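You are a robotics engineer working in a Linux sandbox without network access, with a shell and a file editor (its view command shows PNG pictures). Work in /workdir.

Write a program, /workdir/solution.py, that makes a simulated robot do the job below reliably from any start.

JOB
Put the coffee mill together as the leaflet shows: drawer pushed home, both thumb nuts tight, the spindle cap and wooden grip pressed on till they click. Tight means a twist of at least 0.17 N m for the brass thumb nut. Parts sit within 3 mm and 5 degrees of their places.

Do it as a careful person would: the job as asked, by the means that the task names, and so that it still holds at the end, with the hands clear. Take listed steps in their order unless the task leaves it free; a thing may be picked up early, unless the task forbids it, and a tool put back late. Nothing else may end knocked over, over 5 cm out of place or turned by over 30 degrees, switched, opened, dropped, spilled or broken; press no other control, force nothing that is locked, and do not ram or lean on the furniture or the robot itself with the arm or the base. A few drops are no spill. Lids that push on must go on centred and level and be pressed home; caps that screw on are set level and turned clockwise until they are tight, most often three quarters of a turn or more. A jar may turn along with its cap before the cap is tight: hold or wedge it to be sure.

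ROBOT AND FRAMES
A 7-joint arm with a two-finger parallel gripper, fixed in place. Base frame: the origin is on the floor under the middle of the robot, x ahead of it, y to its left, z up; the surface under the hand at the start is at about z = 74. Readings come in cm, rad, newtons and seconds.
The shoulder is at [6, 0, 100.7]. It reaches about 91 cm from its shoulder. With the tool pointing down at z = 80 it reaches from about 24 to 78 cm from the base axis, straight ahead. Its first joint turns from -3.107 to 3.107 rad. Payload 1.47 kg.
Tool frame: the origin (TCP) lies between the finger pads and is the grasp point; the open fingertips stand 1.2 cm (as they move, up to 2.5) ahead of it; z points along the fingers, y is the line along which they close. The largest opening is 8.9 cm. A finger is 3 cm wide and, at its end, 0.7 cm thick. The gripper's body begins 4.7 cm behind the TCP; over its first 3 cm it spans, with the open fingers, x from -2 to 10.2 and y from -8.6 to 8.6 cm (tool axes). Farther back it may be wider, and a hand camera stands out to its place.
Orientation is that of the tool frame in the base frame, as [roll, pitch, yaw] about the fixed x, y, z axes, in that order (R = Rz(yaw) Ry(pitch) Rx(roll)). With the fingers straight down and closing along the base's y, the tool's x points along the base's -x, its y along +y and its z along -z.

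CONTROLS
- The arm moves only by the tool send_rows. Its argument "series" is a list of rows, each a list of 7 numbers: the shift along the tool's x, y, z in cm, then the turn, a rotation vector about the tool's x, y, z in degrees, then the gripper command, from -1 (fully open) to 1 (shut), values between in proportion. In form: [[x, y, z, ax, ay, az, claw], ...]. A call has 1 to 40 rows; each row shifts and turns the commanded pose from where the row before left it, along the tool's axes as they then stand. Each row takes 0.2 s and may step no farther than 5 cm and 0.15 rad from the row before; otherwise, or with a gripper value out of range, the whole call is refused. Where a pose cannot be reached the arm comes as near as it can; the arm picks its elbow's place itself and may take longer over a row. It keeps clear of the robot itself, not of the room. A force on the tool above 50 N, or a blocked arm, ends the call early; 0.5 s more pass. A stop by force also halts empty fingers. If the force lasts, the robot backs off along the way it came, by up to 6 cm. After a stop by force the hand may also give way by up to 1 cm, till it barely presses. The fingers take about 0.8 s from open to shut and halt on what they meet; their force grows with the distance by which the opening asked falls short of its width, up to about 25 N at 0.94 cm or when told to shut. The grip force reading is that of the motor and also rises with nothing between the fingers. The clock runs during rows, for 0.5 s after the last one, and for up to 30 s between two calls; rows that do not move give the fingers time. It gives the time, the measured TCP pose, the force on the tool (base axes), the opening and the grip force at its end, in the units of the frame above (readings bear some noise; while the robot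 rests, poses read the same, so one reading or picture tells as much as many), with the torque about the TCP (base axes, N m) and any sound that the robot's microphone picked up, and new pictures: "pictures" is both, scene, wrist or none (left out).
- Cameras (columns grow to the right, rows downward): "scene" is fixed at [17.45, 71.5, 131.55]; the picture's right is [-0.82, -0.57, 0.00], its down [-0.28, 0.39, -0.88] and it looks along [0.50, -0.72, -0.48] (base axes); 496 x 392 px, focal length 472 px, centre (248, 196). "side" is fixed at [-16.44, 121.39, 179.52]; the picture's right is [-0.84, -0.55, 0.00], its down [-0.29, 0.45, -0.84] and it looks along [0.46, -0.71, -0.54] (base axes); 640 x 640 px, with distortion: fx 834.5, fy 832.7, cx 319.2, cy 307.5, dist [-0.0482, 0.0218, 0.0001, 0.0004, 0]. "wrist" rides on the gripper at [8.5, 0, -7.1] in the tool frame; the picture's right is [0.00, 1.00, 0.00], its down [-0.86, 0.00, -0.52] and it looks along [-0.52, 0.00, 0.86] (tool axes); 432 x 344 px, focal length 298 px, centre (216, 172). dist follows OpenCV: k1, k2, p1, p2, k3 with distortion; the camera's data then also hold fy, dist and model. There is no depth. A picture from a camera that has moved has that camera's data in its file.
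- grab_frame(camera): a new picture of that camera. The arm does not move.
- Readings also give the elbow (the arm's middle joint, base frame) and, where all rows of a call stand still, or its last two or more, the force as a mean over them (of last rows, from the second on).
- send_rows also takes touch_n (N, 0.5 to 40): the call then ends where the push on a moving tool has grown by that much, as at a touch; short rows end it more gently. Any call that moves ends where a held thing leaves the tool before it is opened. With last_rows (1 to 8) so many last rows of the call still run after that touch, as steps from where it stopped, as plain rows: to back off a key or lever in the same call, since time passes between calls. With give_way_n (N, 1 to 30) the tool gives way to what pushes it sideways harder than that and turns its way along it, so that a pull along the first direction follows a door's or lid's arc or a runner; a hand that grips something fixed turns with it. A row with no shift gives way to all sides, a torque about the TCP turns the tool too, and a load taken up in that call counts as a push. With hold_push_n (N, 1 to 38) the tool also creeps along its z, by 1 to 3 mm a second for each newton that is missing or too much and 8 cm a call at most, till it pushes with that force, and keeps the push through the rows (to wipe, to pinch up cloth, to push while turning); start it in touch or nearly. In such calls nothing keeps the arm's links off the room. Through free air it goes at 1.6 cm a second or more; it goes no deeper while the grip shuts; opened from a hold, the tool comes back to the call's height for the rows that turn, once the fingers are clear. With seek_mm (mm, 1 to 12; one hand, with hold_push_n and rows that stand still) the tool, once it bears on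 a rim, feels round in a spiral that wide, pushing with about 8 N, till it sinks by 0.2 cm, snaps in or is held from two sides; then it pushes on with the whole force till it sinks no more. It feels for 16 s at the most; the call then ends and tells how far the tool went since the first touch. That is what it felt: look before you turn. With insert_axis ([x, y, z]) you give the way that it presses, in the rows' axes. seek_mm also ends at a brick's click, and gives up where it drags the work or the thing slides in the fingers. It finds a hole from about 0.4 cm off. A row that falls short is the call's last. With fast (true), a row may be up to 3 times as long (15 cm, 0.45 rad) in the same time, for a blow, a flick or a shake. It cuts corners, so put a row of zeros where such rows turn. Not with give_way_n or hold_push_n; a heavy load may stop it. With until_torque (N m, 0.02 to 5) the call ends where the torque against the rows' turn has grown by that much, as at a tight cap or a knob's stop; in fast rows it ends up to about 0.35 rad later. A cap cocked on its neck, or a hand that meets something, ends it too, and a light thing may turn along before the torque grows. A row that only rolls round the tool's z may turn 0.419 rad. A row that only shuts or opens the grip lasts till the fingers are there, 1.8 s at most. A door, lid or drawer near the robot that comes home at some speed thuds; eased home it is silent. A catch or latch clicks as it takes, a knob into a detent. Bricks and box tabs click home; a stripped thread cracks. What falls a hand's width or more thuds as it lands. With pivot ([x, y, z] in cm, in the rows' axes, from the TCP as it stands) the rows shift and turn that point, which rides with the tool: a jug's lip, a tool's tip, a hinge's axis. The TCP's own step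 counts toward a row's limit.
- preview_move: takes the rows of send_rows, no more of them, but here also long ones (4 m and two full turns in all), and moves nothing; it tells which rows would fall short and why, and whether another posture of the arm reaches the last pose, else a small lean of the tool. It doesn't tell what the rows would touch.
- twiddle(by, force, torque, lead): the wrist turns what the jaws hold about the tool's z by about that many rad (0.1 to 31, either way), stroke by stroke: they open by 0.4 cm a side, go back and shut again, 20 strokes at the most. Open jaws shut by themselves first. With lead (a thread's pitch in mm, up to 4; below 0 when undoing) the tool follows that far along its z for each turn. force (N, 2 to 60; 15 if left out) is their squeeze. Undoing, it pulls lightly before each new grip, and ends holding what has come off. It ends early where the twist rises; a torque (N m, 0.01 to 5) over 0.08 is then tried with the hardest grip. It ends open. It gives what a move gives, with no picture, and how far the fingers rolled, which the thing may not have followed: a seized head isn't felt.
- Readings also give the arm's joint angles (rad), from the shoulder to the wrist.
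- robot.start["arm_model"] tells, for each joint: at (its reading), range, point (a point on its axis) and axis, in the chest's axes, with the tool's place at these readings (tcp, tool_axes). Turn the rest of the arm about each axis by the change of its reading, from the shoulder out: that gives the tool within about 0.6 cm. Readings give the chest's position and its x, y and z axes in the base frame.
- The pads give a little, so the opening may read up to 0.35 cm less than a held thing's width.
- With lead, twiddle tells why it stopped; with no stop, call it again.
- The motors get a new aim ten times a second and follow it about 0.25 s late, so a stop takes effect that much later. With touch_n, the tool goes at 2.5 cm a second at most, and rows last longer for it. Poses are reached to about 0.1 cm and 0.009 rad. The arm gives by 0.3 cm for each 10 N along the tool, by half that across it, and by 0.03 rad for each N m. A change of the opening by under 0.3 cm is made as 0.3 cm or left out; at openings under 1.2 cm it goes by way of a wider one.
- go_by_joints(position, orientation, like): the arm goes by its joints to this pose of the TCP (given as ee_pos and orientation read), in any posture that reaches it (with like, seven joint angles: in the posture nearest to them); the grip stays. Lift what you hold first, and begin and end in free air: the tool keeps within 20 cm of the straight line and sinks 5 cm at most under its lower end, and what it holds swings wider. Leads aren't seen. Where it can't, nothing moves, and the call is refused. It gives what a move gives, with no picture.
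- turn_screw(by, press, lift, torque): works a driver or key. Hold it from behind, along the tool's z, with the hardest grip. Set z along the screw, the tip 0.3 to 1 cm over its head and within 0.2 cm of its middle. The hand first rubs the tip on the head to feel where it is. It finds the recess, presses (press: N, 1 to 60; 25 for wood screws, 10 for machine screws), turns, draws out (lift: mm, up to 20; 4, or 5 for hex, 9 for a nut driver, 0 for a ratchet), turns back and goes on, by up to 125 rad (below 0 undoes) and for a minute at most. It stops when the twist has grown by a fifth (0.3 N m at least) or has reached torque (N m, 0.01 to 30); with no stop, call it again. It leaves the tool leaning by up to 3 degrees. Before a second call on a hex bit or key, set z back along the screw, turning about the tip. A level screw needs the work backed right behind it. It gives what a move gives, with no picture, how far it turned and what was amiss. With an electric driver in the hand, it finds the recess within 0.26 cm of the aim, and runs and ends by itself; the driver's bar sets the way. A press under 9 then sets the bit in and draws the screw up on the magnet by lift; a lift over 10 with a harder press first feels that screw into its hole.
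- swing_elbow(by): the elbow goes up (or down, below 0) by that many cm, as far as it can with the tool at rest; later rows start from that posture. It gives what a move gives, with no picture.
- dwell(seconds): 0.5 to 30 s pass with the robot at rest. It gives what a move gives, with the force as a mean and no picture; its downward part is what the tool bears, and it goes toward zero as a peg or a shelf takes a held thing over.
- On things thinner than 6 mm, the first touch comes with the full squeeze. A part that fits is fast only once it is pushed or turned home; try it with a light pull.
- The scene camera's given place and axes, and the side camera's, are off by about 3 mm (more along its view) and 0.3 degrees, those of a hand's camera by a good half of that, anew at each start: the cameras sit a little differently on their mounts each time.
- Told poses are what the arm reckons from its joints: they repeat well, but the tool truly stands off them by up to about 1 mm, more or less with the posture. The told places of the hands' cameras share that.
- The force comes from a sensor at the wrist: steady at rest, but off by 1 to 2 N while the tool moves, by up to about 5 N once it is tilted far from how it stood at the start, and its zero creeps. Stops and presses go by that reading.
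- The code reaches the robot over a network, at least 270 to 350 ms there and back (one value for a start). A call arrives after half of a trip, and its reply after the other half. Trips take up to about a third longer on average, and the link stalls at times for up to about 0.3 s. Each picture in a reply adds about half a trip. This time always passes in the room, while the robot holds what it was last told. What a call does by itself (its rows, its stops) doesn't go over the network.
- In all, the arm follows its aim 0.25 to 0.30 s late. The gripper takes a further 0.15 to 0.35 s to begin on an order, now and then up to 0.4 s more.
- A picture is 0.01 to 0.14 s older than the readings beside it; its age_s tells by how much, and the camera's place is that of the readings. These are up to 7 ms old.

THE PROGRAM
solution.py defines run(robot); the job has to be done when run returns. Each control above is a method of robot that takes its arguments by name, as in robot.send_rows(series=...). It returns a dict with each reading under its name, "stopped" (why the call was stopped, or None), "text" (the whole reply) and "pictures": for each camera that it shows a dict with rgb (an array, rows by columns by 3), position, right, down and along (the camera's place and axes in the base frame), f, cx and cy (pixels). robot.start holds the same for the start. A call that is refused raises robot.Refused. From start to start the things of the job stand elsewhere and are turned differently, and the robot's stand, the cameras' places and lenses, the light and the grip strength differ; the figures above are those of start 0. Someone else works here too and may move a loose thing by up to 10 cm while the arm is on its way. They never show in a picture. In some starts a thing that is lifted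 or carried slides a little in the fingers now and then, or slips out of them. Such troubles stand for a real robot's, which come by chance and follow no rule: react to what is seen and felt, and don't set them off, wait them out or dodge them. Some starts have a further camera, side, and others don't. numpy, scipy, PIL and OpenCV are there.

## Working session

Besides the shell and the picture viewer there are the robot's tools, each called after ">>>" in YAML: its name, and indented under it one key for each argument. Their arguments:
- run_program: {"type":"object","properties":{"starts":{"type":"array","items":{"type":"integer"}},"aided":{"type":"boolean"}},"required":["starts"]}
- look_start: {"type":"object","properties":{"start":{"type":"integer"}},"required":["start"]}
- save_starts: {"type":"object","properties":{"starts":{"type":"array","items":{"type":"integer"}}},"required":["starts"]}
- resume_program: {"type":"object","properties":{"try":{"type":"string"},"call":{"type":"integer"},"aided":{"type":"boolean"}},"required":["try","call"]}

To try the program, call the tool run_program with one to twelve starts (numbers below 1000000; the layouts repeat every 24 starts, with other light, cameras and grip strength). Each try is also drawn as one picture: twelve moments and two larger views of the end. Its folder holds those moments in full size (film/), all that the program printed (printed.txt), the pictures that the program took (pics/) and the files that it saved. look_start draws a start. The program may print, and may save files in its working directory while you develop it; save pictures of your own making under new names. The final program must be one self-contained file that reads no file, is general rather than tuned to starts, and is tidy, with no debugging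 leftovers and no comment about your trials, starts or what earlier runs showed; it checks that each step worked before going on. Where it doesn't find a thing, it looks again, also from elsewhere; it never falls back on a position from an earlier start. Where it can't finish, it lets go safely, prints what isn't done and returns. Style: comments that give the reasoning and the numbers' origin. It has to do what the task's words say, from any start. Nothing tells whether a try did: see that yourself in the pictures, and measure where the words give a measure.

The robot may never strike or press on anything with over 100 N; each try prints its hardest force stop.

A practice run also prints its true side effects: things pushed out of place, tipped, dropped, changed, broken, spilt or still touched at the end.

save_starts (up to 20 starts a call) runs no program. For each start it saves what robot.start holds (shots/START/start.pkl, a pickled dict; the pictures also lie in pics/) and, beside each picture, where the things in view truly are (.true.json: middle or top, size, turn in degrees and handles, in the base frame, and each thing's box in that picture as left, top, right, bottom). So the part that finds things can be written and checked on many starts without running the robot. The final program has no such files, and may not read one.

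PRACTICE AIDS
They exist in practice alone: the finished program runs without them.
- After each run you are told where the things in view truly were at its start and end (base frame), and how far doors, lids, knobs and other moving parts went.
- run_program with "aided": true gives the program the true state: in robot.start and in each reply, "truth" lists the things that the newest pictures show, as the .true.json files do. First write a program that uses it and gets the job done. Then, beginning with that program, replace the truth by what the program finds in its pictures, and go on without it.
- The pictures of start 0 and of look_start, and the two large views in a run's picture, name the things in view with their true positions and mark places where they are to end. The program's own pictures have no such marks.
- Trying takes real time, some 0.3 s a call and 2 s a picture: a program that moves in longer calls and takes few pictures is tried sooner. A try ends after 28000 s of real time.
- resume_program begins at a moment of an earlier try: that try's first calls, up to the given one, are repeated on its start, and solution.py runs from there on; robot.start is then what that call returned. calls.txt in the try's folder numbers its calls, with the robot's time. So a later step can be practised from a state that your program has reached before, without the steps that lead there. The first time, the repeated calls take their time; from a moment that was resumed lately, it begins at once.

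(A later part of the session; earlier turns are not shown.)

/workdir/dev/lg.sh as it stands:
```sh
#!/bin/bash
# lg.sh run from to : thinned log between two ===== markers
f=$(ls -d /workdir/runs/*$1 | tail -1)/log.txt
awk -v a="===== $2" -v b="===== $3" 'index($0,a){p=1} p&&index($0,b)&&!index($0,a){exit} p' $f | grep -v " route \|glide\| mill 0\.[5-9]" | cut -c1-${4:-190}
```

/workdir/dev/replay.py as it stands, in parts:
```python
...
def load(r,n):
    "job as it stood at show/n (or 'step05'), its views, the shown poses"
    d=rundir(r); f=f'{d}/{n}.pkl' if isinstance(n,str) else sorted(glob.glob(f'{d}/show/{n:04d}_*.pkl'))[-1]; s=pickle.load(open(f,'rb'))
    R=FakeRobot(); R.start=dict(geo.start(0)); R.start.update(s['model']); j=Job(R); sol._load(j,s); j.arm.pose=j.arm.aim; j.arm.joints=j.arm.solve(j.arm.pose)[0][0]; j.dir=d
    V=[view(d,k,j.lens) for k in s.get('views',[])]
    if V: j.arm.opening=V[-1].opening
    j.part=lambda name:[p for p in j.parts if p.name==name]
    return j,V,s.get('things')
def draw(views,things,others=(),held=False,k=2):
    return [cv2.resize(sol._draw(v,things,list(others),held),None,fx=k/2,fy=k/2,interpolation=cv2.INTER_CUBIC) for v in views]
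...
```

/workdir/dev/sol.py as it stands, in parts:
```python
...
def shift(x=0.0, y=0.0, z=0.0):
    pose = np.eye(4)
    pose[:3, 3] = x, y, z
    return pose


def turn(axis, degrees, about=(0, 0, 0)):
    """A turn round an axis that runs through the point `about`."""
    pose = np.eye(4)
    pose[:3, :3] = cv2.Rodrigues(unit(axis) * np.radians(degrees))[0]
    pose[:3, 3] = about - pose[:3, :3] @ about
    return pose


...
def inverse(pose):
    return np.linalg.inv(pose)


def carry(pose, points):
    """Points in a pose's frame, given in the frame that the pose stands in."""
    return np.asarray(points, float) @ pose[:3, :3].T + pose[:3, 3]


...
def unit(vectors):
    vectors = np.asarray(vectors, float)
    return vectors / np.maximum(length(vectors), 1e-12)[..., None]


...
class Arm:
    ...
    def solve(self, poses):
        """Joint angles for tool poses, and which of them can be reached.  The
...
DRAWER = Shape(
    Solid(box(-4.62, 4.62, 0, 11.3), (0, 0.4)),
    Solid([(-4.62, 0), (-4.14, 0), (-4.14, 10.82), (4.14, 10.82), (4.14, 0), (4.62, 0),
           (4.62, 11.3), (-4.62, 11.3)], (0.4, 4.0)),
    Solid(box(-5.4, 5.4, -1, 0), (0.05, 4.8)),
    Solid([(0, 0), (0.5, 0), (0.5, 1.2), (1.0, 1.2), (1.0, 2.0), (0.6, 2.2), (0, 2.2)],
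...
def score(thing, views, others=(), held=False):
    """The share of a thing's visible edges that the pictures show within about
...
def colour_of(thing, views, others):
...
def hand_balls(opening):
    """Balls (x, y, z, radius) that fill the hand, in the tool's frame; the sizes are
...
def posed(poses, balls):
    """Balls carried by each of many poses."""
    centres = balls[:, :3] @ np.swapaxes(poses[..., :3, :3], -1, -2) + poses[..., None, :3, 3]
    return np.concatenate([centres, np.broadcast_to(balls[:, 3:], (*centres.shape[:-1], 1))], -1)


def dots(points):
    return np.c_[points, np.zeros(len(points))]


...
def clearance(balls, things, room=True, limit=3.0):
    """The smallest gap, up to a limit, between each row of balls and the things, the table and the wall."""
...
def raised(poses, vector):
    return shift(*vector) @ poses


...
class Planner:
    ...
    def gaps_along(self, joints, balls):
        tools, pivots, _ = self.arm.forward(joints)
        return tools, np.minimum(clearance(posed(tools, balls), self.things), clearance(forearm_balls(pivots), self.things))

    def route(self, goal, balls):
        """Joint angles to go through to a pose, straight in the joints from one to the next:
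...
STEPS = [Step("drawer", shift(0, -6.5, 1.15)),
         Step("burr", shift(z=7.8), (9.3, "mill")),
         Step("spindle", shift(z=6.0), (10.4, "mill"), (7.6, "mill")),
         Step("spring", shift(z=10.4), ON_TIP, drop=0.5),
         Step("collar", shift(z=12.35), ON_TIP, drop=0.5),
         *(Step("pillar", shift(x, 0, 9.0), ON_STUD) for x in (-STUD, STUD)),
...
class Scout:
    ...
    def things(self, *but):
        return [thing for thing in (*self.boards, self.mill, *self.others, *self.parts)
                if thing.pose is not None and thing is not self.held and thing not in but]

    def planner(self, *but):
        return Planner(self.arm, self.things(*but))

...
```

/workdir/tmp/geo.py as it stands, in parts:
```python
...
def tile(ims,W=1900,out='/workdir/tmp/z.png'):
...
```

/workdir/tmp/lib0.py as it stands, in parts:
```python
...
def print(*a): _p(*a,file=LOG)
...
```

```bash
cd /workdir; dev/lg.sh 032_start121 bush zzz 170 | grep -v "true \|confirm\| take \| grip \|stall? .*\[" | awk '/===== crank/{c=1} c&&n++>45{exit} {print}'
```

```text
1285.0 #731 ===== bush cpu 55
1291.1 #735 plan bush 4.4 (1.4, 3, 0)
1306.1 #743 gauge bush 0.72 0.73 [0.04 0.04 0.2 ] [1.49 0.78 0.08] 2.35
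1308.6 #745 gauge bush 0.84 0.85 [ 0.02 -0.01 -0.02] [-0.44 -2.59 -0.08] 2.35
1308.6 #745 guide spindle [0.47 0.5 ] [ 0.09 -0.31  0.01] [-3.44 -0.48  0.02]
1315.4 #748 gate 19.3 0 19.38 [ 0.2  0.1 -0.3] [-0.06  0.06]
1317.2 #750 gauge bush 0.78 0.78 [-0.06 -0.01  0.02] [-0.33 -1.16 -0.02] 2.35
1317.2 #750 guide spindle [0.46 0.53] [-0.02  0.04  0.  ] [ 0.23  0.18 -0.  ]
1323.3 #752 gate 19.3 1 18.63 [-0.1 -0.2 -0.6] [0.07 0.01]
1328.2 #755 gauge bush 0.65 0.63 [0.06 0.   0.09] [-0.45 -1.06 -0.03] 2.35
1328.2 #755 guide bridge [0.68] [ 0.01  0.26 -0.03] [ 1.43  0.11 -0.04]
1333.6 #757 gate 14.5 0 14.02 [-0.2  0.3  2.3] [0.08 0.08]
1357.1 #765 lowered 13.98 13.700000000000003 [-0.1  0.2 -0.1]
1369.7 #773 guide bridge [0.66] [ 0.09  0.23 -0.03] [ 1.43  0.11 -0.04]
1369.7 #773 examine bush [0.71, 0.75] short 0.04 aside 0.05 askew 1.5
1369.7 #773 ===== nut cpu 57
1377.5 #778 plan nut 1.3 (0.4, 3, 0)
1391.3 #786 gauge nut 0.79 0.79 [-0.09 -0.02  0.  ] [0.51 1.18 0.  ] 2.35
1394.9 #789 gauge nut 0.81 0.81 [ 0.01 -0.    0.01] [ 0.36  0.18 -0.01] 2.35
1401.5 #791 gate 15.9 0 15.36 [ 0.1 -0.3 -0.9] [0.03 0.03]
1403.7 #792 lowered 15.1 15.299999998653732 [-0.7  0.1  1.5]
1414.2 #800 examine nut [0.8, 0.79] short 0.57 aside 0.05 askew 1.2
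1430.7 #806 stroke 0 True 2.35 [ 0.03 -0.08  3.01] [-4.1 -2.   4.7] 
1444.1 #811 stroke 1 True 2.35 [-0.01 -0.09  2.9 ] [ 0.4 -3.  -0.5] 
1457.4 #816 stroke 2 True 2.4 [ 0.   -0.1   2.79] [ 0.5 -3.2 -0.5] 
1470.5 #821 stroke 3 True 2.35 [ 0.01 -0.11  2.72] [-1.2 -3.5 -0.5] 
1484.0 #826 stroke 4 True 2.35 [-0.02 -0.11  2.7 ] [-2.3 -3.   0.1] 
1497.7 #831 stroke 5 True 2.4 [-0.02 -0.12  2.65] [ 0.9 -2.9 -1. ] 
1511.1 #836 stroke 6 True 2.35 [-0.02 -0.11  2.66] [ 0.9 -2.6 -0.7] 
1521.9 #841    ! send_rows stopped in row 6: the torque grew by the amount asked; the commanded pose is now the measu [] open 2.35
1521.9 #841 stroke 7 False 2.35 [0.08 0.1  2.71] [-0.5 -0.8 -0.4] stopped in row 6: the torque grew by the amount as
1534.8 #842    ! twiddle the twist at the wrist rose to the torque asked for ['fingers rolled: 0.017', 'strokes: 2'] open 3.55
1534.8 #842 twiddle the twist at the wrist rose to the torque asked for .0, 0.0], [0.0, 0.0, 1.0]]|fingers rolled: 0.017|strokes: 2|stopped: the twist at the wrist rose t
1545.2 #850 examine nut [0.49, 0.77] short -0.04 aside 0.04 askew 1.3
1545.2 #850 ===== nut cpu 59
1553.0 #855 plan nut 1.7 (0.4, 4, 0)
1567.0 #863 gauge nut 0.74 0.78 [-0.09 -0.15 -0.12] [ 0.58 -0.84  0.04] 2.35
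1573.8 #867 gauge nut 0.75 0.81 [0.03 0.   0.05] [-0.7   2.79  0.  ] 2.35
1580.7 #870 gate 15.9 0 15.72 [-0.5  0.2 -0.8] [-0.    0.02]
1582.7 #872 gauge nut 0.81 0.81 [ 0.14 -0.02 -0.02] [-2.66  1.84  0.16] 2.35
1589.9 #875 gate 15.9 1 15.2 [-1.9 -0.9 -0.4] [0.02 0.04]
1593.2 #877 lowered 15.2 15.299999998514437 [ 0.  -0.9 -0.4]
1604.8 #885 examine nut [0.78, 0.78] short 0.54 aside 0.03 askew 3.9
1620.2 #891 stroke 0 True 2.4 [-0.05 -0.09  3.01] [-3.2 -0.7  4. ] 
1632.8 #896 stroke 1 True 2.35 [-0.05 -0.08  2.81] [-0.9 -3.9 -0.6] 
1645.6 #901 stroke 2 True 2.4 [-0.04 -0.07  2.74] [-1.7 -3.6 -0.4] 
1658.0 #906 stroke 3 True 2.35 [-0.06 -0.08  2.65] [-1.5 -3.7 -0.6] 
1670.6 #911 stroke 4 True 2.35 [-0.08 -0.09  2.66] [-1.1 -3.5 -0.5] 
1683.1 #916 stroke 5 True 2.4 [-0.04 -0.08  2.66] [-2.1 -3.7 -0.7] 
1695.6 #921 stroke 6 True 2.4 [-0.04 -0.07  2.66] [-1.3 -3.7 -0.9] 
1705.6 #926    ! send_rows stopped in row 6: the torque grew by the amount asked; the commanded pose is now the measu [] open 2.35
1705.6 #926 stroke 7 False 2.35 [0.07 0.12 2.67] [-1.  -0.7 -0.3] stopped in row 6: the torque grew by the amount as
1719.1 #927    ! twiddle the twist at the wrist rose to the torque asked for ['fingers rolled: 0.349', 'strokes: 2'] open 3.55
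1719.1 #927 twiddle the twist at the wrist rose to the torque asked for .0, 0.0], [0.0, 0.0, 1.0]]|fingers rolled: 0.349|strokes: 2|stopped: the twist at the wrist rose t
1729.6 #935 examine nut [0.43, 0.77] short -0.08 aside 0.05 askew 0.8
1729.6 #935 ===== lid cpu 60
1735.6 #939 plan lid 0.9 (0.4, 1, 0)
1749.8 #947 gauge lid 0.73 0.73 [ 0.01 -0.03  0.08] [0.36 0.34 0.09] 1.4
1755.3 #950 gauge lid 0.68 0.68 [0.05 0.01 0.06] [-0.05  0.36  0.1 ] 1.4
1755.3 #950 guide hopper [0.72] [ 0.01 -0.2   0.05] [-0.27 -0.09 -0.08]
1761.2 #952 gate 15.2 0 14.55 [ 0.   0.1 -0.7] [-0.04  0.18]
1762.7 #954 gauge lid 0.7 0.7 [ 0.01 -0.    0.02] [ 0.15 -0.34  0.13] 1.4
1762.7 #954 guide hopper [0.54] [ 0.02 -0.24  0.05] [-0.27 -0.09 -0.08]
1769.3 #957 gate 13.6 0 13.34 [ 0.3  0.1 -0.1] [-0.04  0.  ]
1772.9 #959 lowered 13.34 13.249999999999984 [-0.1  0.3  0.1]
1784.1 #967 guide hopper [0.65] [ 0.01 -0.21  0.05] [-0.27 -0.09 -0.08]
1784.1 #967 examine lid [0.79, 0.79] short -0.10 aside 0.07 askew 1.2
1784.1 #967 ===== lid cpu 63
1790.1 #971 plan lid 4.8 (1.5, 14, 15)
1803.6 #979 gauge lid 0.73 0.73 [-0.14 -0.05  0.07] [-1.28 -0.49  0.21] 1.4
1809.9 #982 gauge lid 0.57 0.57 [-0.06 -0.02 -0.04] [ 0.01  0.57 -0.34] 1.4
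1809.9 #982 guide hopper [0.86] [ 0.02 -0.18  0.05] [-0.27 -0.09 -0.08]
1815.6 #984 gate 15.2 0 14.47 [-0.1  0.1 -0.7] [0.1  0.27]
1817.3 #986 gauge lid 0.59 0.59 [-0.08 -0.03 -0.03] [ 1.16 -0.32  0.92] 1.4
1817.3 #986 guide hopper [0.64] [ 0.12 -0.3   0.05] [-0.27 -0.09 -0.08]
1824.2 #989 gate 13.6 0 13.23 [0.  0.1 0. ] [ 0.02 -0.01]
1827.8 #991 lowered 13.23 13.250000000000012 [-0.2  0.  -0.1]
1839.5 #999 guide hopper [0.68] [-0.01 -0.25  0.05] [-0.27 -0.09 -0.08]
1839.5 #999 examine lid [0.72, 0.72] short -0.16 aside 0.02 askew 1.3
1839.5 #999 ===== wheel cpu 65
1845.2 #1003 plan wheel 1.1 (0.2, 1, 0)
1859.8 #1011 gauge wheel 0.71 0.76 [-0.07 -0.01  0.02] [ 0.55  0.02 -0.03] 3.96
1863.9 #1014 gauge wheel 0.71 0.72 [-0.08  0.03 -0.07] [-1.15  0.1   0.01] 3.96
1863.9 #1014 guide spindle [0.57 0.59] [-0.18  0.03  0.  ] [ 0.47  0.99 -0.  ]
1869.9 #1016 gate 19.3 0 18.64 [-0.2  0.2 -1.5] [-0.02  0.02]
1877.2 #1019 lowered 15.27 15.249999999999998 [-0.3  0.3 -0.1]
1890.7 #1029 guide spindle [0.57 0.59] [-0.08 -0.26  0.  ] [-0.71  0.24 -0.01]
1890.7 #1029 examine wheel [0.76, 0.76] short 0.01 aside 0.16 askew 1.3
1890.7 #1029 ===== washer cpu 67
1899.2 #1035 plan washer 3.1 (1.1, 1, 0)
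1915.7 #1043 gauge washer 0.73 0.73 [-0.03  0.02  0.04] [ 0.37  1.36 -0.01] 2.76
1920.7 #1047 gauge washer 0.75 0.75 [-0.02  0.01 -0.03] [-0.95 -0.57  0.03] 2.76
1920.7 #1047 guide spindle [0.65 0.61] [ 0.02 -0.26  0.  ] [-0.75  0.1  -0.01]
1926.6 #1049 gate 19.3 0 18.58 [ 0.3  0.3 -0.7] [0.01 0.  ]
1931.1 #1051 lowered 16.26 16.549999998744376 [ 0.   0.2 -0.3]
1942.5 #1059 guide spindle [0.56 0.56] [ 0.27 -0.27  0.  ] [-0.73 -0.75 -0.02]
1942.5 #1059 examine washer [0.83, 0.83] short 0.05 aside 0.07 askew 2.4
1942.5 #1059 ===== crank cpu 69
1950.0 #1064 plan crank 3.8 (0.7, 1, 0)
1964.8 #1072 gauge crank 0.61 0.62 [ 0.01 -0.07  0.14] [0.88 3.02 0.  ] 2.4
1969.5 #1076 gauge crank 0.7 0.73 [-0.01  0.03 -0.04] [-0.07 -0.57  0.03] 2.4
1969.5 #1076 guide spindle [0.   0.27] [ 0.08 -0.53  0.03] [-5.18 -0.85 -0.04]
1976.8 #1079 gate 19.3 0 19.41 [ 0.   0.3 -0.1] [0.02 0.04]
1978.7 #1081 gauge crank 0.71 0.75 [0.01 0.01 0.09] [-0.34 -0.19  0.05] 2.4
1978.7 #1081 guide spindle [0.   0.44] [0.47 0.08 0.02] [ 0.88 -4.35  0.01]
1985.8 #1084 gate 19.3 1 19.44 [ 0.2  0.4 -0.3] [0.05 0.  ]
1997.9 #1091 gate 19.3 2 19.44 [0.4 0.3 0.3] [-0.04  0.15]
2004.5 #1095 gate 19.3 3 19.41 [0.2 0.6 0. ] [ 0.01 -0.15]
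2011.2 #1099 gate 19.3 4 19.46 [0.1 0.4 0.1] [-0.19  0.04]
2017.8 #1103 gate 19.3 5 19.39 [-0.1  0.4  0.4] [ 0.18 -0.06]
2029.9 #1110 gate 19.3 6 19.44 [0.  0.4 0. ] [-0.21 -0.09]
2042.1 #1117 gate 19.3 7 19.43 [0.2 0.5 0.3] [0.13 0.08]
2044.0 #1119 gauge crank 0.76 0.76 [ 0.01 -0.11  0.26] [-0.13 -1.23  0.06] 2.4
2044.0 #1119 guide spindle [0.   0.25] [-0.44  0.6   0.05] [ 5.75  4.21 -0.06]
2052.1 #1122 gate 19.3 8 18.91 [-0.7 -0.2 -0.4] [0.14 0.24]
2059.8 #1126 gate 19.3 9 18.98 [0.  0.4 0. ] [-0.04 -0.28]
2066.2 #1130 gate 19.3 10 19.41 [ 0.2  0.4 -0.7] [-0.19  0.26]
2073.7 #1134 gate 19.3 11 18.92 [0.1 0.5 2.7] [ 0.19 -0.23]
2081.3 #1138 gate 19.3 12 18.97 [0.1 0.3 0. ] [-0.34 -0.26]
2089.0 #1142 gate 19.3 13 18.9 [0.  0.4 0.5] [0.23 0.22]
2132.7 #1155 lowered 16.79 16.45 [ 3.2  1.6 -0.4]
2144.0 #1163 guide spindle [0.28 0.61] [0.03 0.16 0.  ] [ 1.04 -0.03  0.  ]
2144.0 #1163 examine crank [0.28, 0.2] short 0.21 aside 1.59 askew 1.9
2144.0 #1163 TROUBLE the crank is not in line with its place
2155.8 #1172 search crank search_near [55.39 -6.75 92.19]
2181.1 #1189 plan crank 3.9 (2.1, 2, 0)
2195.8 #1197 gauge crank 0.78 0.78 [ 0.02 -0.13  0.21] [ 0.82  1.49 -0.58] 2.4
2202.1 #1200 gauge crank 0.53 0.53 [0.   0.02 0.01] [ 0.43 -0.1   0.14] 2.4
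2202.1 #1200 guide spindle [0.62 0.62] [0.01 0.11 0.  ] [0.89 0.18 0.  ]
2207.9 #1202 gate 19.3 0 18.59 [ 0.2  0.5 -1.7] [-0.03  0.01]
2249.8 #1214 lowered 16.74 16.45 [0.3 0.5 0.1]
2261.2 #1222 guide spindle [0.72 0.72] [-0.02  0.07  0.  ] [ 0.56  0.8  -0.01]
2261.2 #1222 examine crank [0.49, 0.63] short 0.24 aside 0.04 askew 3.3
2261.2 #1222 TROUBLE the crank is 0.2 cm short of its seat
2273.8 #1231 plan crank 3.6 (0.7, 5, 0)
2289.8 #1239 gauge crank 0.69 0.66 [ 0.02 -0.08  0.11] [0.94 2.92 0.08] 2.4
2291.6 #1241 gauge crank 0.69 0.69 [-0.    0.01 -0.01] [ 0.41 -0.21  0.01] 2.4
2291.6 #1241 guide spindle [0.   0.27] [-0.38 -0.56  0.03] [-5.08  3.53  0.04]
2304.7 #1247 gate 19.3 0 19.14 [ 0.3  0.4 -1.5] [ 0.05 -0.04]
2306.6 #1249 gauge crank 0.52 0.52 [ 0.02  0.14 -0.25] [  2.42 -26.94   0.47] 2.4
2306.6 #1249 guide spindle [0.   0.38] [-0.86  0.28  0.07] [ 2.49  8.28 -0.03]
2312.9 #1251 gate 19.3 1 18.59 [ 0.5  0.1 -1.6] [-0.09  0.09]
2355.2 #1263 lowered 16.6 16.45 [-0.1  0.5  0.5]
```

```bash
cd /workdir; for s in 120 122 139; do echo == $s; dev/lg.sh 032_start$s spindle bridge 150 | grep "=====\|lowered\|examine\|guide\|true mill spindle" | awk '/true mill spindle/{l=$0; sub(/.*true mill spindle/,"      T",l); if(l!=p)print l; p=l; next}{print}' | grep -v "pillar\|burr"; done
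```

```text
== 120
 327.4 #187 ===== spindle cpu 31
      T [74.5, 5.5, 81.4] tilt 0 yaw -90.0 mine-true [-0.07  0.    0.1 ] tilt 0.3
      T [74.5, 5.5, 81.4] tilt 0 yaw -90.0 mine-true [-0.06 -0.01  0.08] tilt 0.2
      T [74.5, 5.5, 84.5] tilt 0 yaw -90.0 mine-true [-0.08 -0.04  0.1 ] tilt 0.8
      T [55.8, -11.1, 93.1] tilt 1 yaw -118.0 mine-true [ 0.13 -0.01  0.29] tilt 1.0
      T [55.6, -11.1, 88.6] tilt 0 yaw -118.0 mine-true [ 0.31 -0.05  0.46] tilt 1.8
 395.6 #220 lowered 6.46 5.999999999999998 [ 1.1 -0.4  0.3]
 406.9 #228 examine spindle [0.5, 0.55] short 0.03 aside 0.03 askew 0.1
      T [55.8, -11.1, 86.6] tilt 0 yaw -122.0 mine-true [-0.06 -0.02  0.08] tilt 0.1
 406.9 #228 ===== spring cpu 32
 434.8 #244 guide spindle [0.61 0.61] [ 0.17 -0.19  0.03] [-0.76 -0.44 -0.  ]
      T [55.8, -11.1, 86.6] tilt 0 yaw -122.0 mine-true [-0.08 -0.06  0.08] tilt 0.9
 474.7 #256 lowered 10.4 10.399999999999991 [0.8 0.1 1.2]
 487.2 #265 guide spindle [0.43 0.47] [ 0.12 -0.17  0.02] [-0.48 -0.31 -0.  ]
 487.2 #265 examine spring [0.63, 0.63] short 0.06 aside 0.03 askew 1.1
 487.2 #265 ===== collar cpu 34
 513.2 #281 guide spindle [0.63 0.56] [-0.01 -0.45  0.03] [-1.41 -0.03  0.  ]
      T [55.8, -11.1, 86.6] tilt 0 yaw -121.0 mine-true [-0.17  0.04  0.08] tilt 1.4
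 526.2 #285 lowered 12.51 12.849999999969398 [ 0.8 -0.4  0. ]
 537.6 #293 guide spindle [0.48 0.46] [-0.01  0.01  0.02] [-0.08 -0.05  0.  ]
 537.6 #293 examine collar [0.75, 0.75] short 0.03 aside 0.05 askew 3.0
 580.1 #315 lowered 8.99 9.000000000000002 [0.8 0.  0.3]
 637.2 #346 lowered 9.0 9.000000000000002 [ 1.  -0.5  0.2]
 651.9 #356 ===== hopper cpu 39
 738.9 #402 lowered 9.38 9.349999999999996 [ 0.7 -0.2 -1. ]
 752.2 #411 examine hopper [0.31, 0.7] short -0.02 aside 0.09 askew 0.5
== 122
 302.5 #176 ===== spindle cpu 24
      T [74.5, 10.5, 81.4] tilt 0 yaw -90.0 mine-true [ 0.02 -0.02  0.05] tilt 0.1
      T [74.5, 10.5, 81.4] tilt 0 yaw -90.0 mine-true [ 0.03 -0.02  0.05] tilt 0.0
      T [74.5, 10.5, 84.5] tilt 0 yaw -90.0 mine-true [0.08 0.01 0.04] tilt 0.7
      T [56.0, -6.2, 93.2] tilt 1 yaw -105.0 mine-true [0.18 0.01 0.26] tilt 1.3
      T [55.9, -6.0, 88.7] tilt 0 yaw -105.0 mine-true [ 0.2  -0.04  0.29] tilt 0.6
 367.7 #209 lowered 6.31 5.999999999999984 [ 1.  -0.6  0.3]
 378.3 #217 examine spindle [0.66, 0.67] short 0.01 aside 0.03 askew 0.2
      T [56.0, -6.1, 86.6] tilt 0 yaw -105.0 mine-true [ 0.02 -0.04  0.06] tilt 0.2
 378.3 #217 ===== spring cpu 26
 403.6 #232 guide spindle [0.62 0.62] [-0.01 -0.03  0.01] [-0.06 -0.06 -0.  ]
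      T [56.0, -6.1, 86.6] tilt 0 yaw -105.0 mine-true [ 0.05 -0.03  0.06] tilt 0.1
 442.0 #245 lowered 10.71 10.399999999999991 [ 0.  -0.4  1. ]
 455.2 #255 guide spindle [0.49 0.47] [ 0.   -0.05  0.01] [-0.12  0.   -0.  ]
 455.2 #255 examine spring [0.65, 0.63] short 0.12 aside 0.15 askew 2.1
 455.2 #255 ===== collar cpu 28
 482.6 #273 guide spindle [0.57 0.56] [ 0.   -0.04  0.01] [-0.13 -0.06 -0.  ]
      T [56.0, -6.1, 86.6] tilt 0 yaw -105.0 mine-true [ 0.05 -0.05  0.06] tilt 0.1
 494.8 #277 lowered 12.54 12.849999999941033 [ 0.1 -0.2  0.2]
 505.8 #285 guide spindle [0.55 0.55] [-0.05 -0.02  0.01] [-0.06  0.16 -0.  ]
 505.8 #285 examine collar [0.73, 0.73] short -0.03 aside 0.05 askew 2.4
 544.8 #306 lowered 8.88 8.999999999999988 [ 0.  -0.5  0.4]
 602.2 #337 lowered 9.04 9.000000000000016 [ 0.3 -0.2  0.7]
 614.7 #346 ===== hopper cpu 32
 663.9 #372 lowered 9.4 9.349999999999996 [-0.9 -0.6  0.6]
 676.9 #381 examine hopper [0.69, 0.69] short 0.04 aside 0.12 askew 0.8
== 139
 285.7 #156 ===== spindle cpu 24
      T [69.5, 20.5, 81.4] tilt 0 yaw -90.0 mine-true [-0.04  0.03  0.05] tilt 0.2
      T [69.5, 20.5, 81.4] tilt 0 yaw -90.0 mine-true [-0.01  0.01  0.03] tilt 0.2
      T [69.5, 20.6, 84.4] tilt 0 yaw -90.0 mine-true [ 0.06 -0.03  0.24] tilt 0.8
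      T [55.8, 4.1, 93.1] tilt 1 yaw -104.0 mine-true [0.06 0.03 0.26] tilt 0.6
      T [55.7, 4.0, 88.6] tilt 0 yaw -104.0 mine-true [0.19 0.02 0.33] tilt 0.2
 357.2 #190 lowered 6.31 5.999999999999984 [0.1 0.2 0.4]
 369.4 #198 examine spindle [0.64, 0.64] short -0.03 aside 0.06 askew 0.1
      T [55.8, 4.0, 86.6] tilt 0 yaw -106.0 mine-true [-0.06  0.    0.02] tilt 0.1
 369.4 #198 ===== spring cpu 26
 401.0 #214 guide spindle [0.52 0.34] [-0.02 -0.16 -0.03] [-0.82  0.32 -0.18]
      T [55.8, 4.0, 86.6] tilt 0 yaw -106.0 mine-true [0.   0.04 0.02] tilt 0.9
 417.8 #219 lowered 10.71 10.899999999940746 [0.2 0.5 2.5]
 432.2 #229 guide spindle [0.47 0.54] [ 0.09 -0.1   0.  ] [-0.24 -0.11 -0.  ]
 432.2 #229 examine spring [0.55, 0.59] short -0.05 aside 0.16 askew 3.0
 432.2 #229 ===== collar cpu 28
 459.1 #245 guide spindle [0.62 0.62] [ 0.09 -0.13  0.  ] [-0.26 -0.14 -0.  ]
      T [55.8, 4.0, 86.6] tilt 0 yaw -107.0 mine-true [-0.08 -0.    0.05] tilt 0.3
 472.1 #249 lowered 12.52 12.84999999991993 [0.  0.2 0.3]
 483.5 #257 guide spindle [0.55 0.54] [ 0.06 -0.02  0.  ] [-0.02 -0.08 -0.  ]
 483.5 #257 examine collar [0.75, 0.75] short -0.05 aside 0.07 askew 0.8
 536.9 #284 lowered 8.86 8.999999999999988 [-0.7  0.   2.6]
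 603.6 #317 lowered 9.04 8.999999999999973 [ 0.3 -0.5  1.3]
 618.9 #327 ===== hopper cpu 32
 675.2 #352 lowered 9.37 9.349999999999996 [ 0.7  0.6 -1. ]
 688.2 #361 examine hopper [0.72, 0.72] short 0.02 aside 0.09 askew 0.5
```

```bash
cd /workdir; dev/lg.sh 032_start120 bush zzz 150 | grep -v "true \| take \| grip \|gauge" | head -8; echo; dev/lg.sh 032_start124 burr zzz 150 | head -24; echo; dev/lg.sh 032_start126 pillar zzz 150 | grep "search\|confirm\|=====" | head; grep -h "missing" runs/032*/log.txt; dev/lg.sh 032_start121 crank zzz 150 | grep -A1 "examine\|lowered" | grep -v TROUB| head -12
```

```text
1232.4 #671 ===== bush cpu 52
1239.8 #675 confirm bush [0.78, 0.78, 0.78] (array([58.35, 31.21, 74.74]), 2)
1239.8 #675 plan bush 24.0 None
1256.7 #683 put_down bush [48.   36.   74.73] 0 0 0.3
1277.5 #696 confirm bush [0.79, 0.78, 0.78] (array([48.12, 36.03, 74.74]), 1)
1277.5 #696 plan bush 24.0 None
1292.5 #704 put_down bush [44.   36.   74.73] 0 0 0.4
1313.1 #717 confirm bush [0.8, 0.8, 0.8] (array([44.01, 35.95, 74.73]), 1)

 282.4 #162 ===== burr cpu 24
 295.0 #170 confirm burr [0.82] (array([81.42, 22.15, 75.25]), 0)
 295.0 #170       true ring burr [81.5, 22.2, 75.3] tilt 0 yaw 179.0 mine-true [-0.08 -0.05 -0.05] tilt 0.5
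 295.0 #170 plan burr 24.0 None
 302.6 #173 take burr 0.82 0.78 True [ 0.02  0.01 -0.03]
 302.6 #173       true ring burr [81.5, 22.2, 75.3] tilt 0 yaw 179.0 mine-true [-0.06 -0.04 -0.07] tilt 0.2
 310.4 #176 grip 4.16 4.2 [ 0.01  0.05 -0.07]
 312.4 #178 gauge burr 0.86 0.85 [0.05 0.03 0.07] [ 0.05 -0.54  0.09] 4.16
 312.4 #178       true ring burr [81.5, 22.2, 78.2] tilt 0 yaw 179.0 mine-true [-0.07 -0.04  0.03] tilt 0.8
 312.4 #178 put_down burr [50.   36.   75.28] 0 0 0.5
 317.8 #181 gauge burr 0.84 0.84 [0.   0.01 0.03] [-0.09  0.04  0.05] 4.16
 317.8 #181       true ring burr [50.1, 35.9, 79.3] tilt 1 yaw -166.0 mine-true [-0.06  0.04 -0.02] tilt 0.1
 336.6 #192 confirm burr [0.0, 0.0, 0.0] (array([49.91, 36.  , 75.26]), 0)
 336.6 #192       true ring burr [49.9, 36.0, 75.3] tilt 0 yaw -166.0 mine-true [ 0.01  0.   -0.04] tilt 0.3
 336.6 #192 search burr search_near [49.95 36.03 75.34]
 353.0 #201 search burr search_on_mill [49.95 36.03 75.34]
 353.0 #201 search burr search_table [49.95 36.03 75.34]
 418.8 #252 confirm burr [0.0, 0.0, 0.0] (array([49.91, 36.01, 75.25]), 0)
 418.8 #252       true ring burr [49.9, 36.0, 75.3] tilt 0 yaw -166.0 mine-true [ 0.01  0.01 -0.05] tilt 0.2
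 418.8 #252 TROUBLE the burr is nowhere to be seen
 429.0 #257 search burr search_near [49.95 36.03 75.34]
 448.0 #267 search burr search_on_mill [49.95 36.03 75.34]
 448.0 #267 search burr search_table [49.95 36.03 75.34]
 511.9 #317 confirm burr [0.0, 0.0, 0.0] (array([49.94, 36.02, 75.27]), 0)

 589.4 #344 ===== pillar cpu 33
 599.8 #350 confirm pillar [0.8] (array([66.64, 29.67, 76.3 ]), 1)
 671.0 #391 ===== pillar cpu 35
 676.9 #395 confirm pillar [0.0, 0.0, 0.22] (array([61.92, 30.31, 76.91]), 38)
 676.9 #395 search pillar search_near [63.04 30.72 76.35]
 697.5 #408 confirm pillar [0.0, 0.0, 0.15] (array([61.81, 30.69, 77.02]), 36)
 697.5 #408 search pillar search_on_mill [63.04 30.72 76.35]
 697.5 #408 search pillar search_table [63.04 30.72 76.35]
 761.1 #458 confirm pillar [0.0, 0.0, 0.2] (array([61.94, 30.47, 76.98]), 38)
 770.8 #463 search pillar search_near [63.04 30.72 76.35]
  90.6 #57 lens [-0.04 -0.08 -0.01] [-0.02 -0.24  0.06] missing []
  93.9 #57 lens [-0.01  0.16 -0.07] [ 0.14 -0.01 -0.07] missing []
  88.7 #57 lens [ 0.16 -0.01  0.12] [ 0.11 -0.11 -0.14] missing []
  87.6 #56 lens [-0.11 -0.03 -0.03] [ 0.06  0.04 -0.14] missing []
  91.2 #59 lens [ 0.05 -0.02 -0.2 ] [-0.11 -0.01 -0.03] missing []
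  92.5 #58 lens [-0.07  0.1   0.06] [-0.03  0.08  0.12] missing []
2132.7 #1155 lowered 16.79 16.45 [ 3.2  1.6 -0.4]
2144.0 #1163 guide spindle [0.28 0.61] [0.03 0.16 0.  ] [ 1.04 -0.03  0.  ]
2144.0 #1163 examine crank [0.28, 0.2] short 0.21 aside 1.59 askew 1.9
2144.0 #1163       true crank handle [50.2, -18.6, 76.4] tilt 0 yaw 90.0 mine-true [ 5.19 11.85 15.79] tilt 2.8
--
2249.8 #1214 lowered 16.74 16.45 [0.3 0.5 0.1]
2261.2 #1222 guide spindle [0.72 0.72] [-0.02  0.07  0.  ] [ 0.56  0.8  -0.01]
2261.2 #1222 examine crank [0.49, 0.63] short 0.24 aside 0.04 askew 3.3
2261.2 #1222       true crank handle [56.4, -5.6, 91.9] tilt 5 yaw -83.0 mine-true [0.02 0.03 0.1 ] tilt 4.3
--
2355.2 #1263 lowered 16.6 16.45 [-0.1  0.5  0.5]
2366.9 #1271 guide spindle [0.18 0.67] [-0.09 -0.11  0.  ] [-0.48  0.56 -0.  ]
```

```bash
cd /workdir; export OMP_NUM_THREADS=1 OPENBLAS_NUM_THREADS=1; cat > tmp/a.py <<'EOF'
import sys; sys.path.insert(0,'dev')
from replay import *
ims=[]
for r,n,name in (('032_start124',192,'burr'),('032_start126',395,'pillar')):
    j,V,T=load(r,n)
    ps=j.part(name); p=ps[0] if ps[0].seat is None else ps[1]
    others=j.things(p)
    print(name,p.middle,colour_of(p,V,others),score(p,V,others),p.colour)
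    ims+=draw(V,[p],others,k=1)
j,V,T=load('032_start121',1163); ims+=draw(V,[],[],k=1)
tile(ims,3) if 0 else cv2.imwrite('tmp/z.png',np.vstack([np.hstack(ims[0:3]),np.hstack(ims[3:6])]))
EOF
python tmp/a.py; grep -n "#11[456][0-9] " runs/032_start121/log.txt | grep -v "glide\|route" | cut -c1-200 | head -20
```

```text
burr [49.95 36.03 75.34] [-0.01  0.12 -1.04] 0.6842875466034959 ((-0.6, -0.15, -1.8), (-0.05, 0.6, -0.05))
pillar [63.04 30.72 76.35] [ 0.34 -1.23 -1.29] 0.6982030202100314 ((-0.35, -3, -1.8), (0.32, -0.1, 1.2))
1156:2089.0 #1142 gate 19.3 13 18.9 [0.  0.4 0.5] [0.23 0.22]
1157:2095.6 #1146 stall? 18.92 16.45 [ 0.   0.2 -0.3]
1160:2112.9 #1150 stall? 18.07 16.45 [ 3.1 -1.7 -1.8]
1163:2132.7 #1155 lowered 16.79 16.45 [ 3.2  1.6 -0.4]
1168:2144.0 #1163 mill 0.77 moved [-0.    0.06] 0.0
1169:2144.0 #1163 guide spindle [0.28 0.61] [0.03 0.16 0.  ] [ 1.04 -0.03  0.  ]
1170:2144.0 #1163 examine crank [0.28, 0.2] short 0.21 aside 1.59 askew 1.9
1171:2144.0 #1163       true crank handle [50.2, -18.6, 76.4] tilt 0 yaw 90.0 mine-true [ 5.19 11.85 15.79] tilt 2.8
1172:2144.0 #1163 TROUBLE the crank is not in line with its place
1175:2150.5 #1168 mill 0.62 moved [ 0.02 -0.01] -0.0
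```

View /workdir/tmp/z.png

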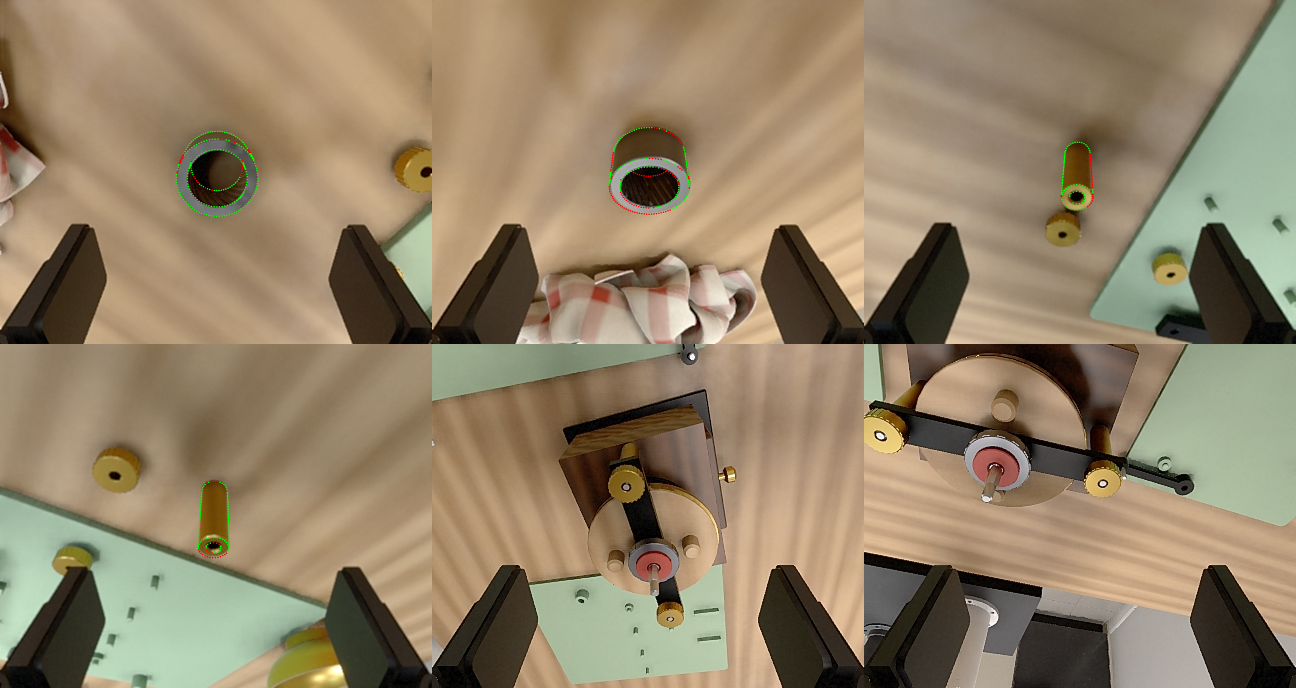

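```bash
cd /workdir; export OMP_NUM_THREADS=1 OPENBLAS_NUM_THREADS=1; cat > tmp/a.py <<'EOF'
import sys; sys.path.insert(0,'dev')
from replay import *
j,V,T=load('032_start121',1222)
p=j.part('crank')[0]
for t in V[-1].truth:
    if t['name'] in('crank handle','fibre washer','setting wheel','mill spindle','bearing bush'): print(t)
print(inverse(j.mill.pose)@p.pose)
ims=draw(V,[],[],k=2)+draw(V,[p],j.things(p),k=2)
cv2.imwrite('tmp/z.png',np.vstack([np.hstack([i[130:560,80:800] for i in ims[0:2]]),np.hstack([i[130:560,80:800] for i in ims[2:4]])]))
EOF
python tmp/a.py; grep "#12[01][0-9] " runs/032_start121/log.txt | grep -v "route" | cut -c1-200 | head -24; grep -l "crank handle" runs/0[012]*/*.txt | head -30 | tr '\n' ' '
```

```text
{'name': 'mill spindle', 'centre': [56.0, -1.4, 86.7], 'size': [2.6, 2.6, 13.3], 'yaw': -83.0, 'tilt': 1, 'foot_top_z': [80.0, 93.3]}
{'name': 'bearing bush', 'centre': [56.0, -1.4, 88.5], 'size': [2.4, 2.4, 1.5], 'yaw': 80.0, 'tilt': 0, 'foot_top_z': [87.8, 89.3]}
{'name': 'setting wheel', 'centre': [56.0, -1.4, 89.7], 'size': [4.0, 4.0, 0.8], 'yaw': -104.0, 'tilt': 0, 'foot_top_z': [89.3, 90.1]}
{'name': 'fibre washer', 'centre': [56.0, -1.4, 90.3], 'size': [2.8, 2.8, 0.4], 'yaw': -59.0, 'tilt': 1, 'foot_top_z': [90.1, 90.6]}
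{'name': 'crank handle', 'centre': [56.4, -5.6, 91.9], 'size': [10.5, 2.4, 3.2], 'yaw': -83.0, 'tilt': 5, 'foot_top_z': [89.8, 93.9]}
[[ 1.   -0.03  0.07  0.17]
 [ 0.03  1.   -0.02 -0.1 ]
 [-0.07  0.02  1.   16.69]
 [ 0.    0.    0.    1.  ]]
2202.1 #1200 gauge crank 0.53 0.53 [0.   0.02 0.01] [ 0.43 -0.1   0.14] 2.4
2202.1 #1200       true crank handle [56.1, -5.4, 96.9] tilt 1 yaw -85.0 mine-true [0.01 0.16 0.2 ] tilt 0.5
2202.1 #1200 mill 0.79 moved [-0.02 -0.  ] -0.1
2202.1 #1200 guide spindle [0.62 0.62] [0.01 0.11 0.  ] [0.89 0.18 0.  ]
2202.1 #1200       true crank handle [56.1, -5.4, 96.9] tilt 1 yaw -85.0 mine-true [0.01 0.16 0.2 ] tilt 0.5
2202.1 #1200       true mill spindle [56.0, -1.3, 86.7] tilt 1 yaw -110.0 mine-true [-0.07 -0.02 -0.04] tilt 0.9
2204.6 #1201    glide 5 miss [ 0.02  0.02 -0.03] [ 0.05  0.13 -0.31] after jump [-0.02 -0.04  0.03]
2207.9 #1202    glide 12 miss [0.02 0.03 0.  ] [ 0.05  0.13 -0.31]
2207.9 #1202 gate 19.3 0 18.59 [ 0.2  0.5 -1.7] [-0.03  0.01]
2215.0 #1206 stall? 18.16 16.45 [0.  0.4 0. ]
2222.3 #1207    glide 32 miss [-0.02 -0.01 -0.41] [ 0.17 -0.    0.06]
2228.8 #1208    glide 28 miss [ 0.02 -0.05 -1.  ] [ 0.17 -0.06 -0.  ]
2232.2 #1210 stall? 16.74 16.45 [0.5 0.2 0.2]
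2239.5 #1211    glide 32 miss [ 0.02  0.05 -0.01] [0.18 0.05 0.29]
2246.1 #1212    glide 28 miss [ 0.05 -0.05  0.  ] [-0.12 -0.16 -0.29]
2249.8 #1214 lowered 16.74 16.45 [0.3 0.5 0.1]
2252.7 #1216    glide 3 miss [ 0.02 -0.02 -0.05] [ 0. -0. -0.]
2254.1 #1217    glide 2 miss [ 0.   -0.01 -0.06] [ 0.11 -0.    0.  ]
runs/004_start13/printed.txt runs/025_start85/log.txt runs/026_start85/log.txt runs/027_start85/log.txt runs/029_start100/log.txt runs/029_start101/log.txt runs/029_start102/log.txt runs/029_start103/log.txt runs/029_start104/log.txt runs/029_start105/log.txt runs/029_start106/log.txt runs/029_start107/log.txt runs/029_start96/log.txt runs/029_start97/log.txt runs/029_start98/log.txt runs/029_start99/log.txt 
```

View /workdir/tmp/z.png

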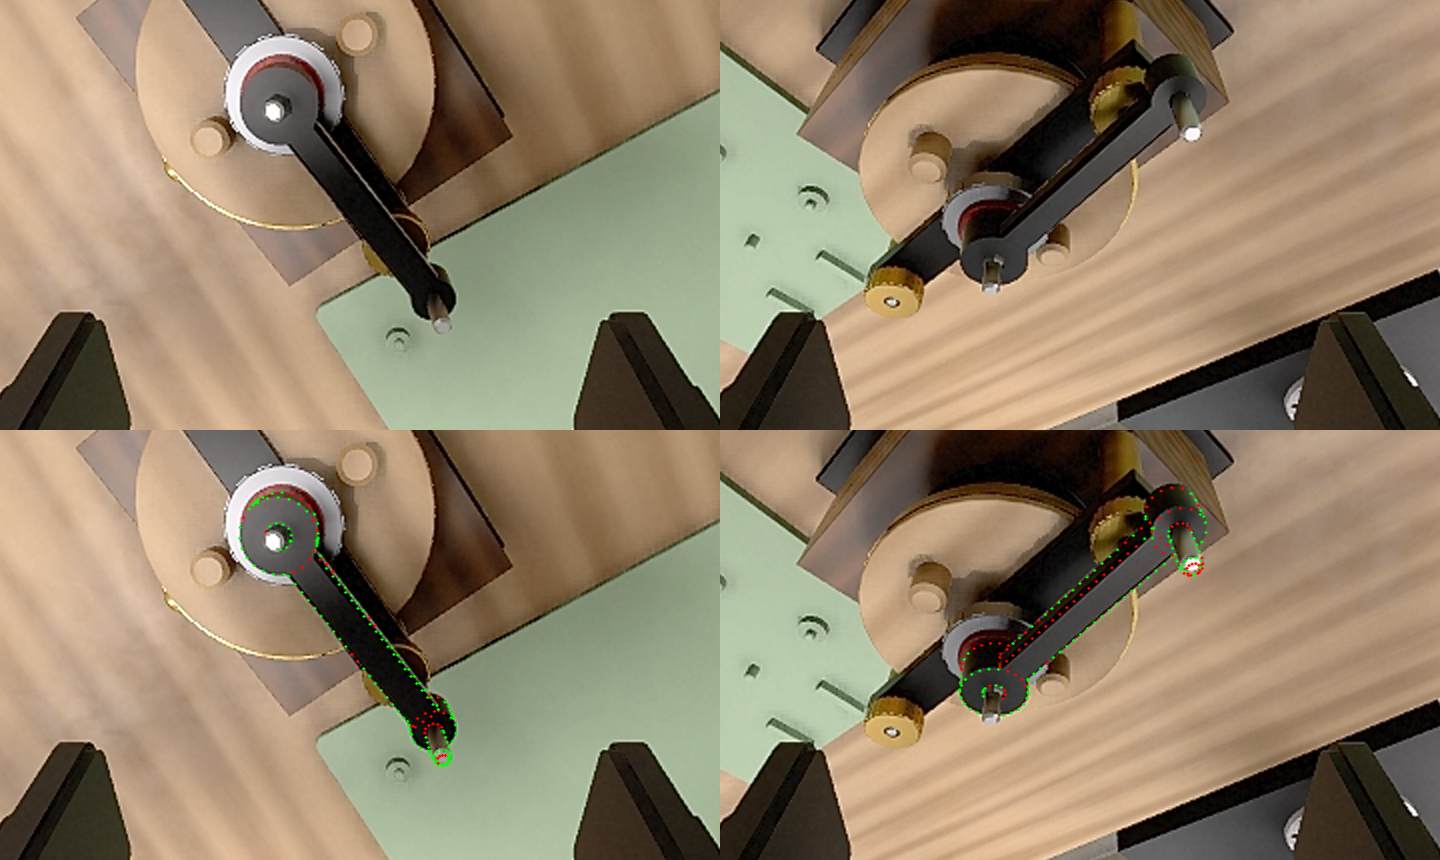

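```bash
cd /workdir; export OMP_NUM_THREADS=1 OPENBLAS_NUM_THREADS=1; cat > tmp/a.py <<'EOF'
import sys; sys.path.insert(0,'dev')
from replay import *
j,V,T=load('032_start121',229)
step=STEPS[0]
goal=j.mill.pose@step.seat@shift(0,-12.1,2.5)@turn(X,-2,DRAWER.bounds[1])@inverse(j.hold)
print(goal, j.arm.solve(goal), j.arm.joints)
balls=np.r_[hand_balls(1.0),dots(carry(j.hold,DRAWER.skin))]
P=j.planner(); print(P.gaps_along([j.arm.joints,j.arm.solve(goal)[0][0]],balls)[1])
for pose in (j.arm.pose,goal):
    inward = unit((j.arm.shoulder - pose[:3, 3]) * [1, 1, 0])
    print(j.arm.solve([raised(pose, h * (Z + pull * inward)) for h in (3,7,12,18,25) for pull in (0, 0.5, 1.2)])[1]*1)
print(P.route(goal,balls))
EOF
python tmp/a.py; dev/lg.sh 032_start122 bridge zzz 150 | grep -B6 -A3 "no place" | grep -v "mill 0" | head -20
```

```text
[[ 0.09 -1.    0.01 36.76]
 [-0.87 -0.09 -0.49 -0.57]
 [ 0.49  0.04 -0.87 83.43]
 [ 0.    0.    0.    1.  ]] (array([[ 0.27, -0.2 ,  0.  ,  2.71, -0.66,  0.89,  2.24]]), array([ True])) [-0.81  1.01  0.    1.08  0.51  0.69 -0.86]
[2.75 0.82]
[1 1 1 1 1 1 1 1 1 1 1 1 0 1 1]
[1 1 1 1 1 1 1 1 1 1 1 1 1 1 0]
None
```

```bash
cd /workdir; export OMP_NUM_THREADS=1 OPENBLAS_NUM_THREADS=1; cat >> tmp/a.py <<'EOF'
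g=j.arm.solve(goal)[0][0]
for h in (3,7,12,18,25):
    a=j.arm.solve(raised(j.arm.pose,h*Z))[0][0]; b=j.arm.solve(raised(goal,h*Z))[0][0]
    print(h,P.gaps_along(np.linspace(j.arm.joints,a,8),balls)[1],P.gaps_along(np.linspace(b,g,8),balls)[1],P.gaps_along(np.linspace(a,b,60),balls)[1].min())
print([ (type(t).__name__,t.middle) for t in P.things if clearance(posed(goal[None],balls),[t],False)[0]<2])
EOF
python tmp/a.py | tail -6; grep -n -B8 -A2 "no place" runs/032_start139/log.txt | cut -c1-170 | grep -v "glide\|route"
```

```text
3 [2.75 3.   3.   3.   3.   3.   3.   3.  ] [0.9  0.86 0.86 0.82 0.78 0.78 0.82 0.82] -1.7958371561630226
7 [2.75 3.   3.   3.   3.   3.   3.   3.  ] [1.94 1.08 0.74 0.66 0.59 0.66 0.7  0.82] -0.23999999463558197
12 [2.75 3.   3.   3.   3.   3.   3.   3.  ] [3.   3.   3.   1.65 0.16 0.27 0.51 0.82] 0.0
18 [2.75 3.   3.   3.   3.   3.   3.   3.  ] [ 3.    3.    3.    3.    2.51 -0.12  0.04  0.82] 3.0
25 [2.75 3.   3.   3.   3.   3.   3.   3.  ] [ 3.    3.    3.    3.    3.    1.85 -0.55  0.82] 3.0
[('Thing', array([55.76, -1.3 , 81.95]))]
```

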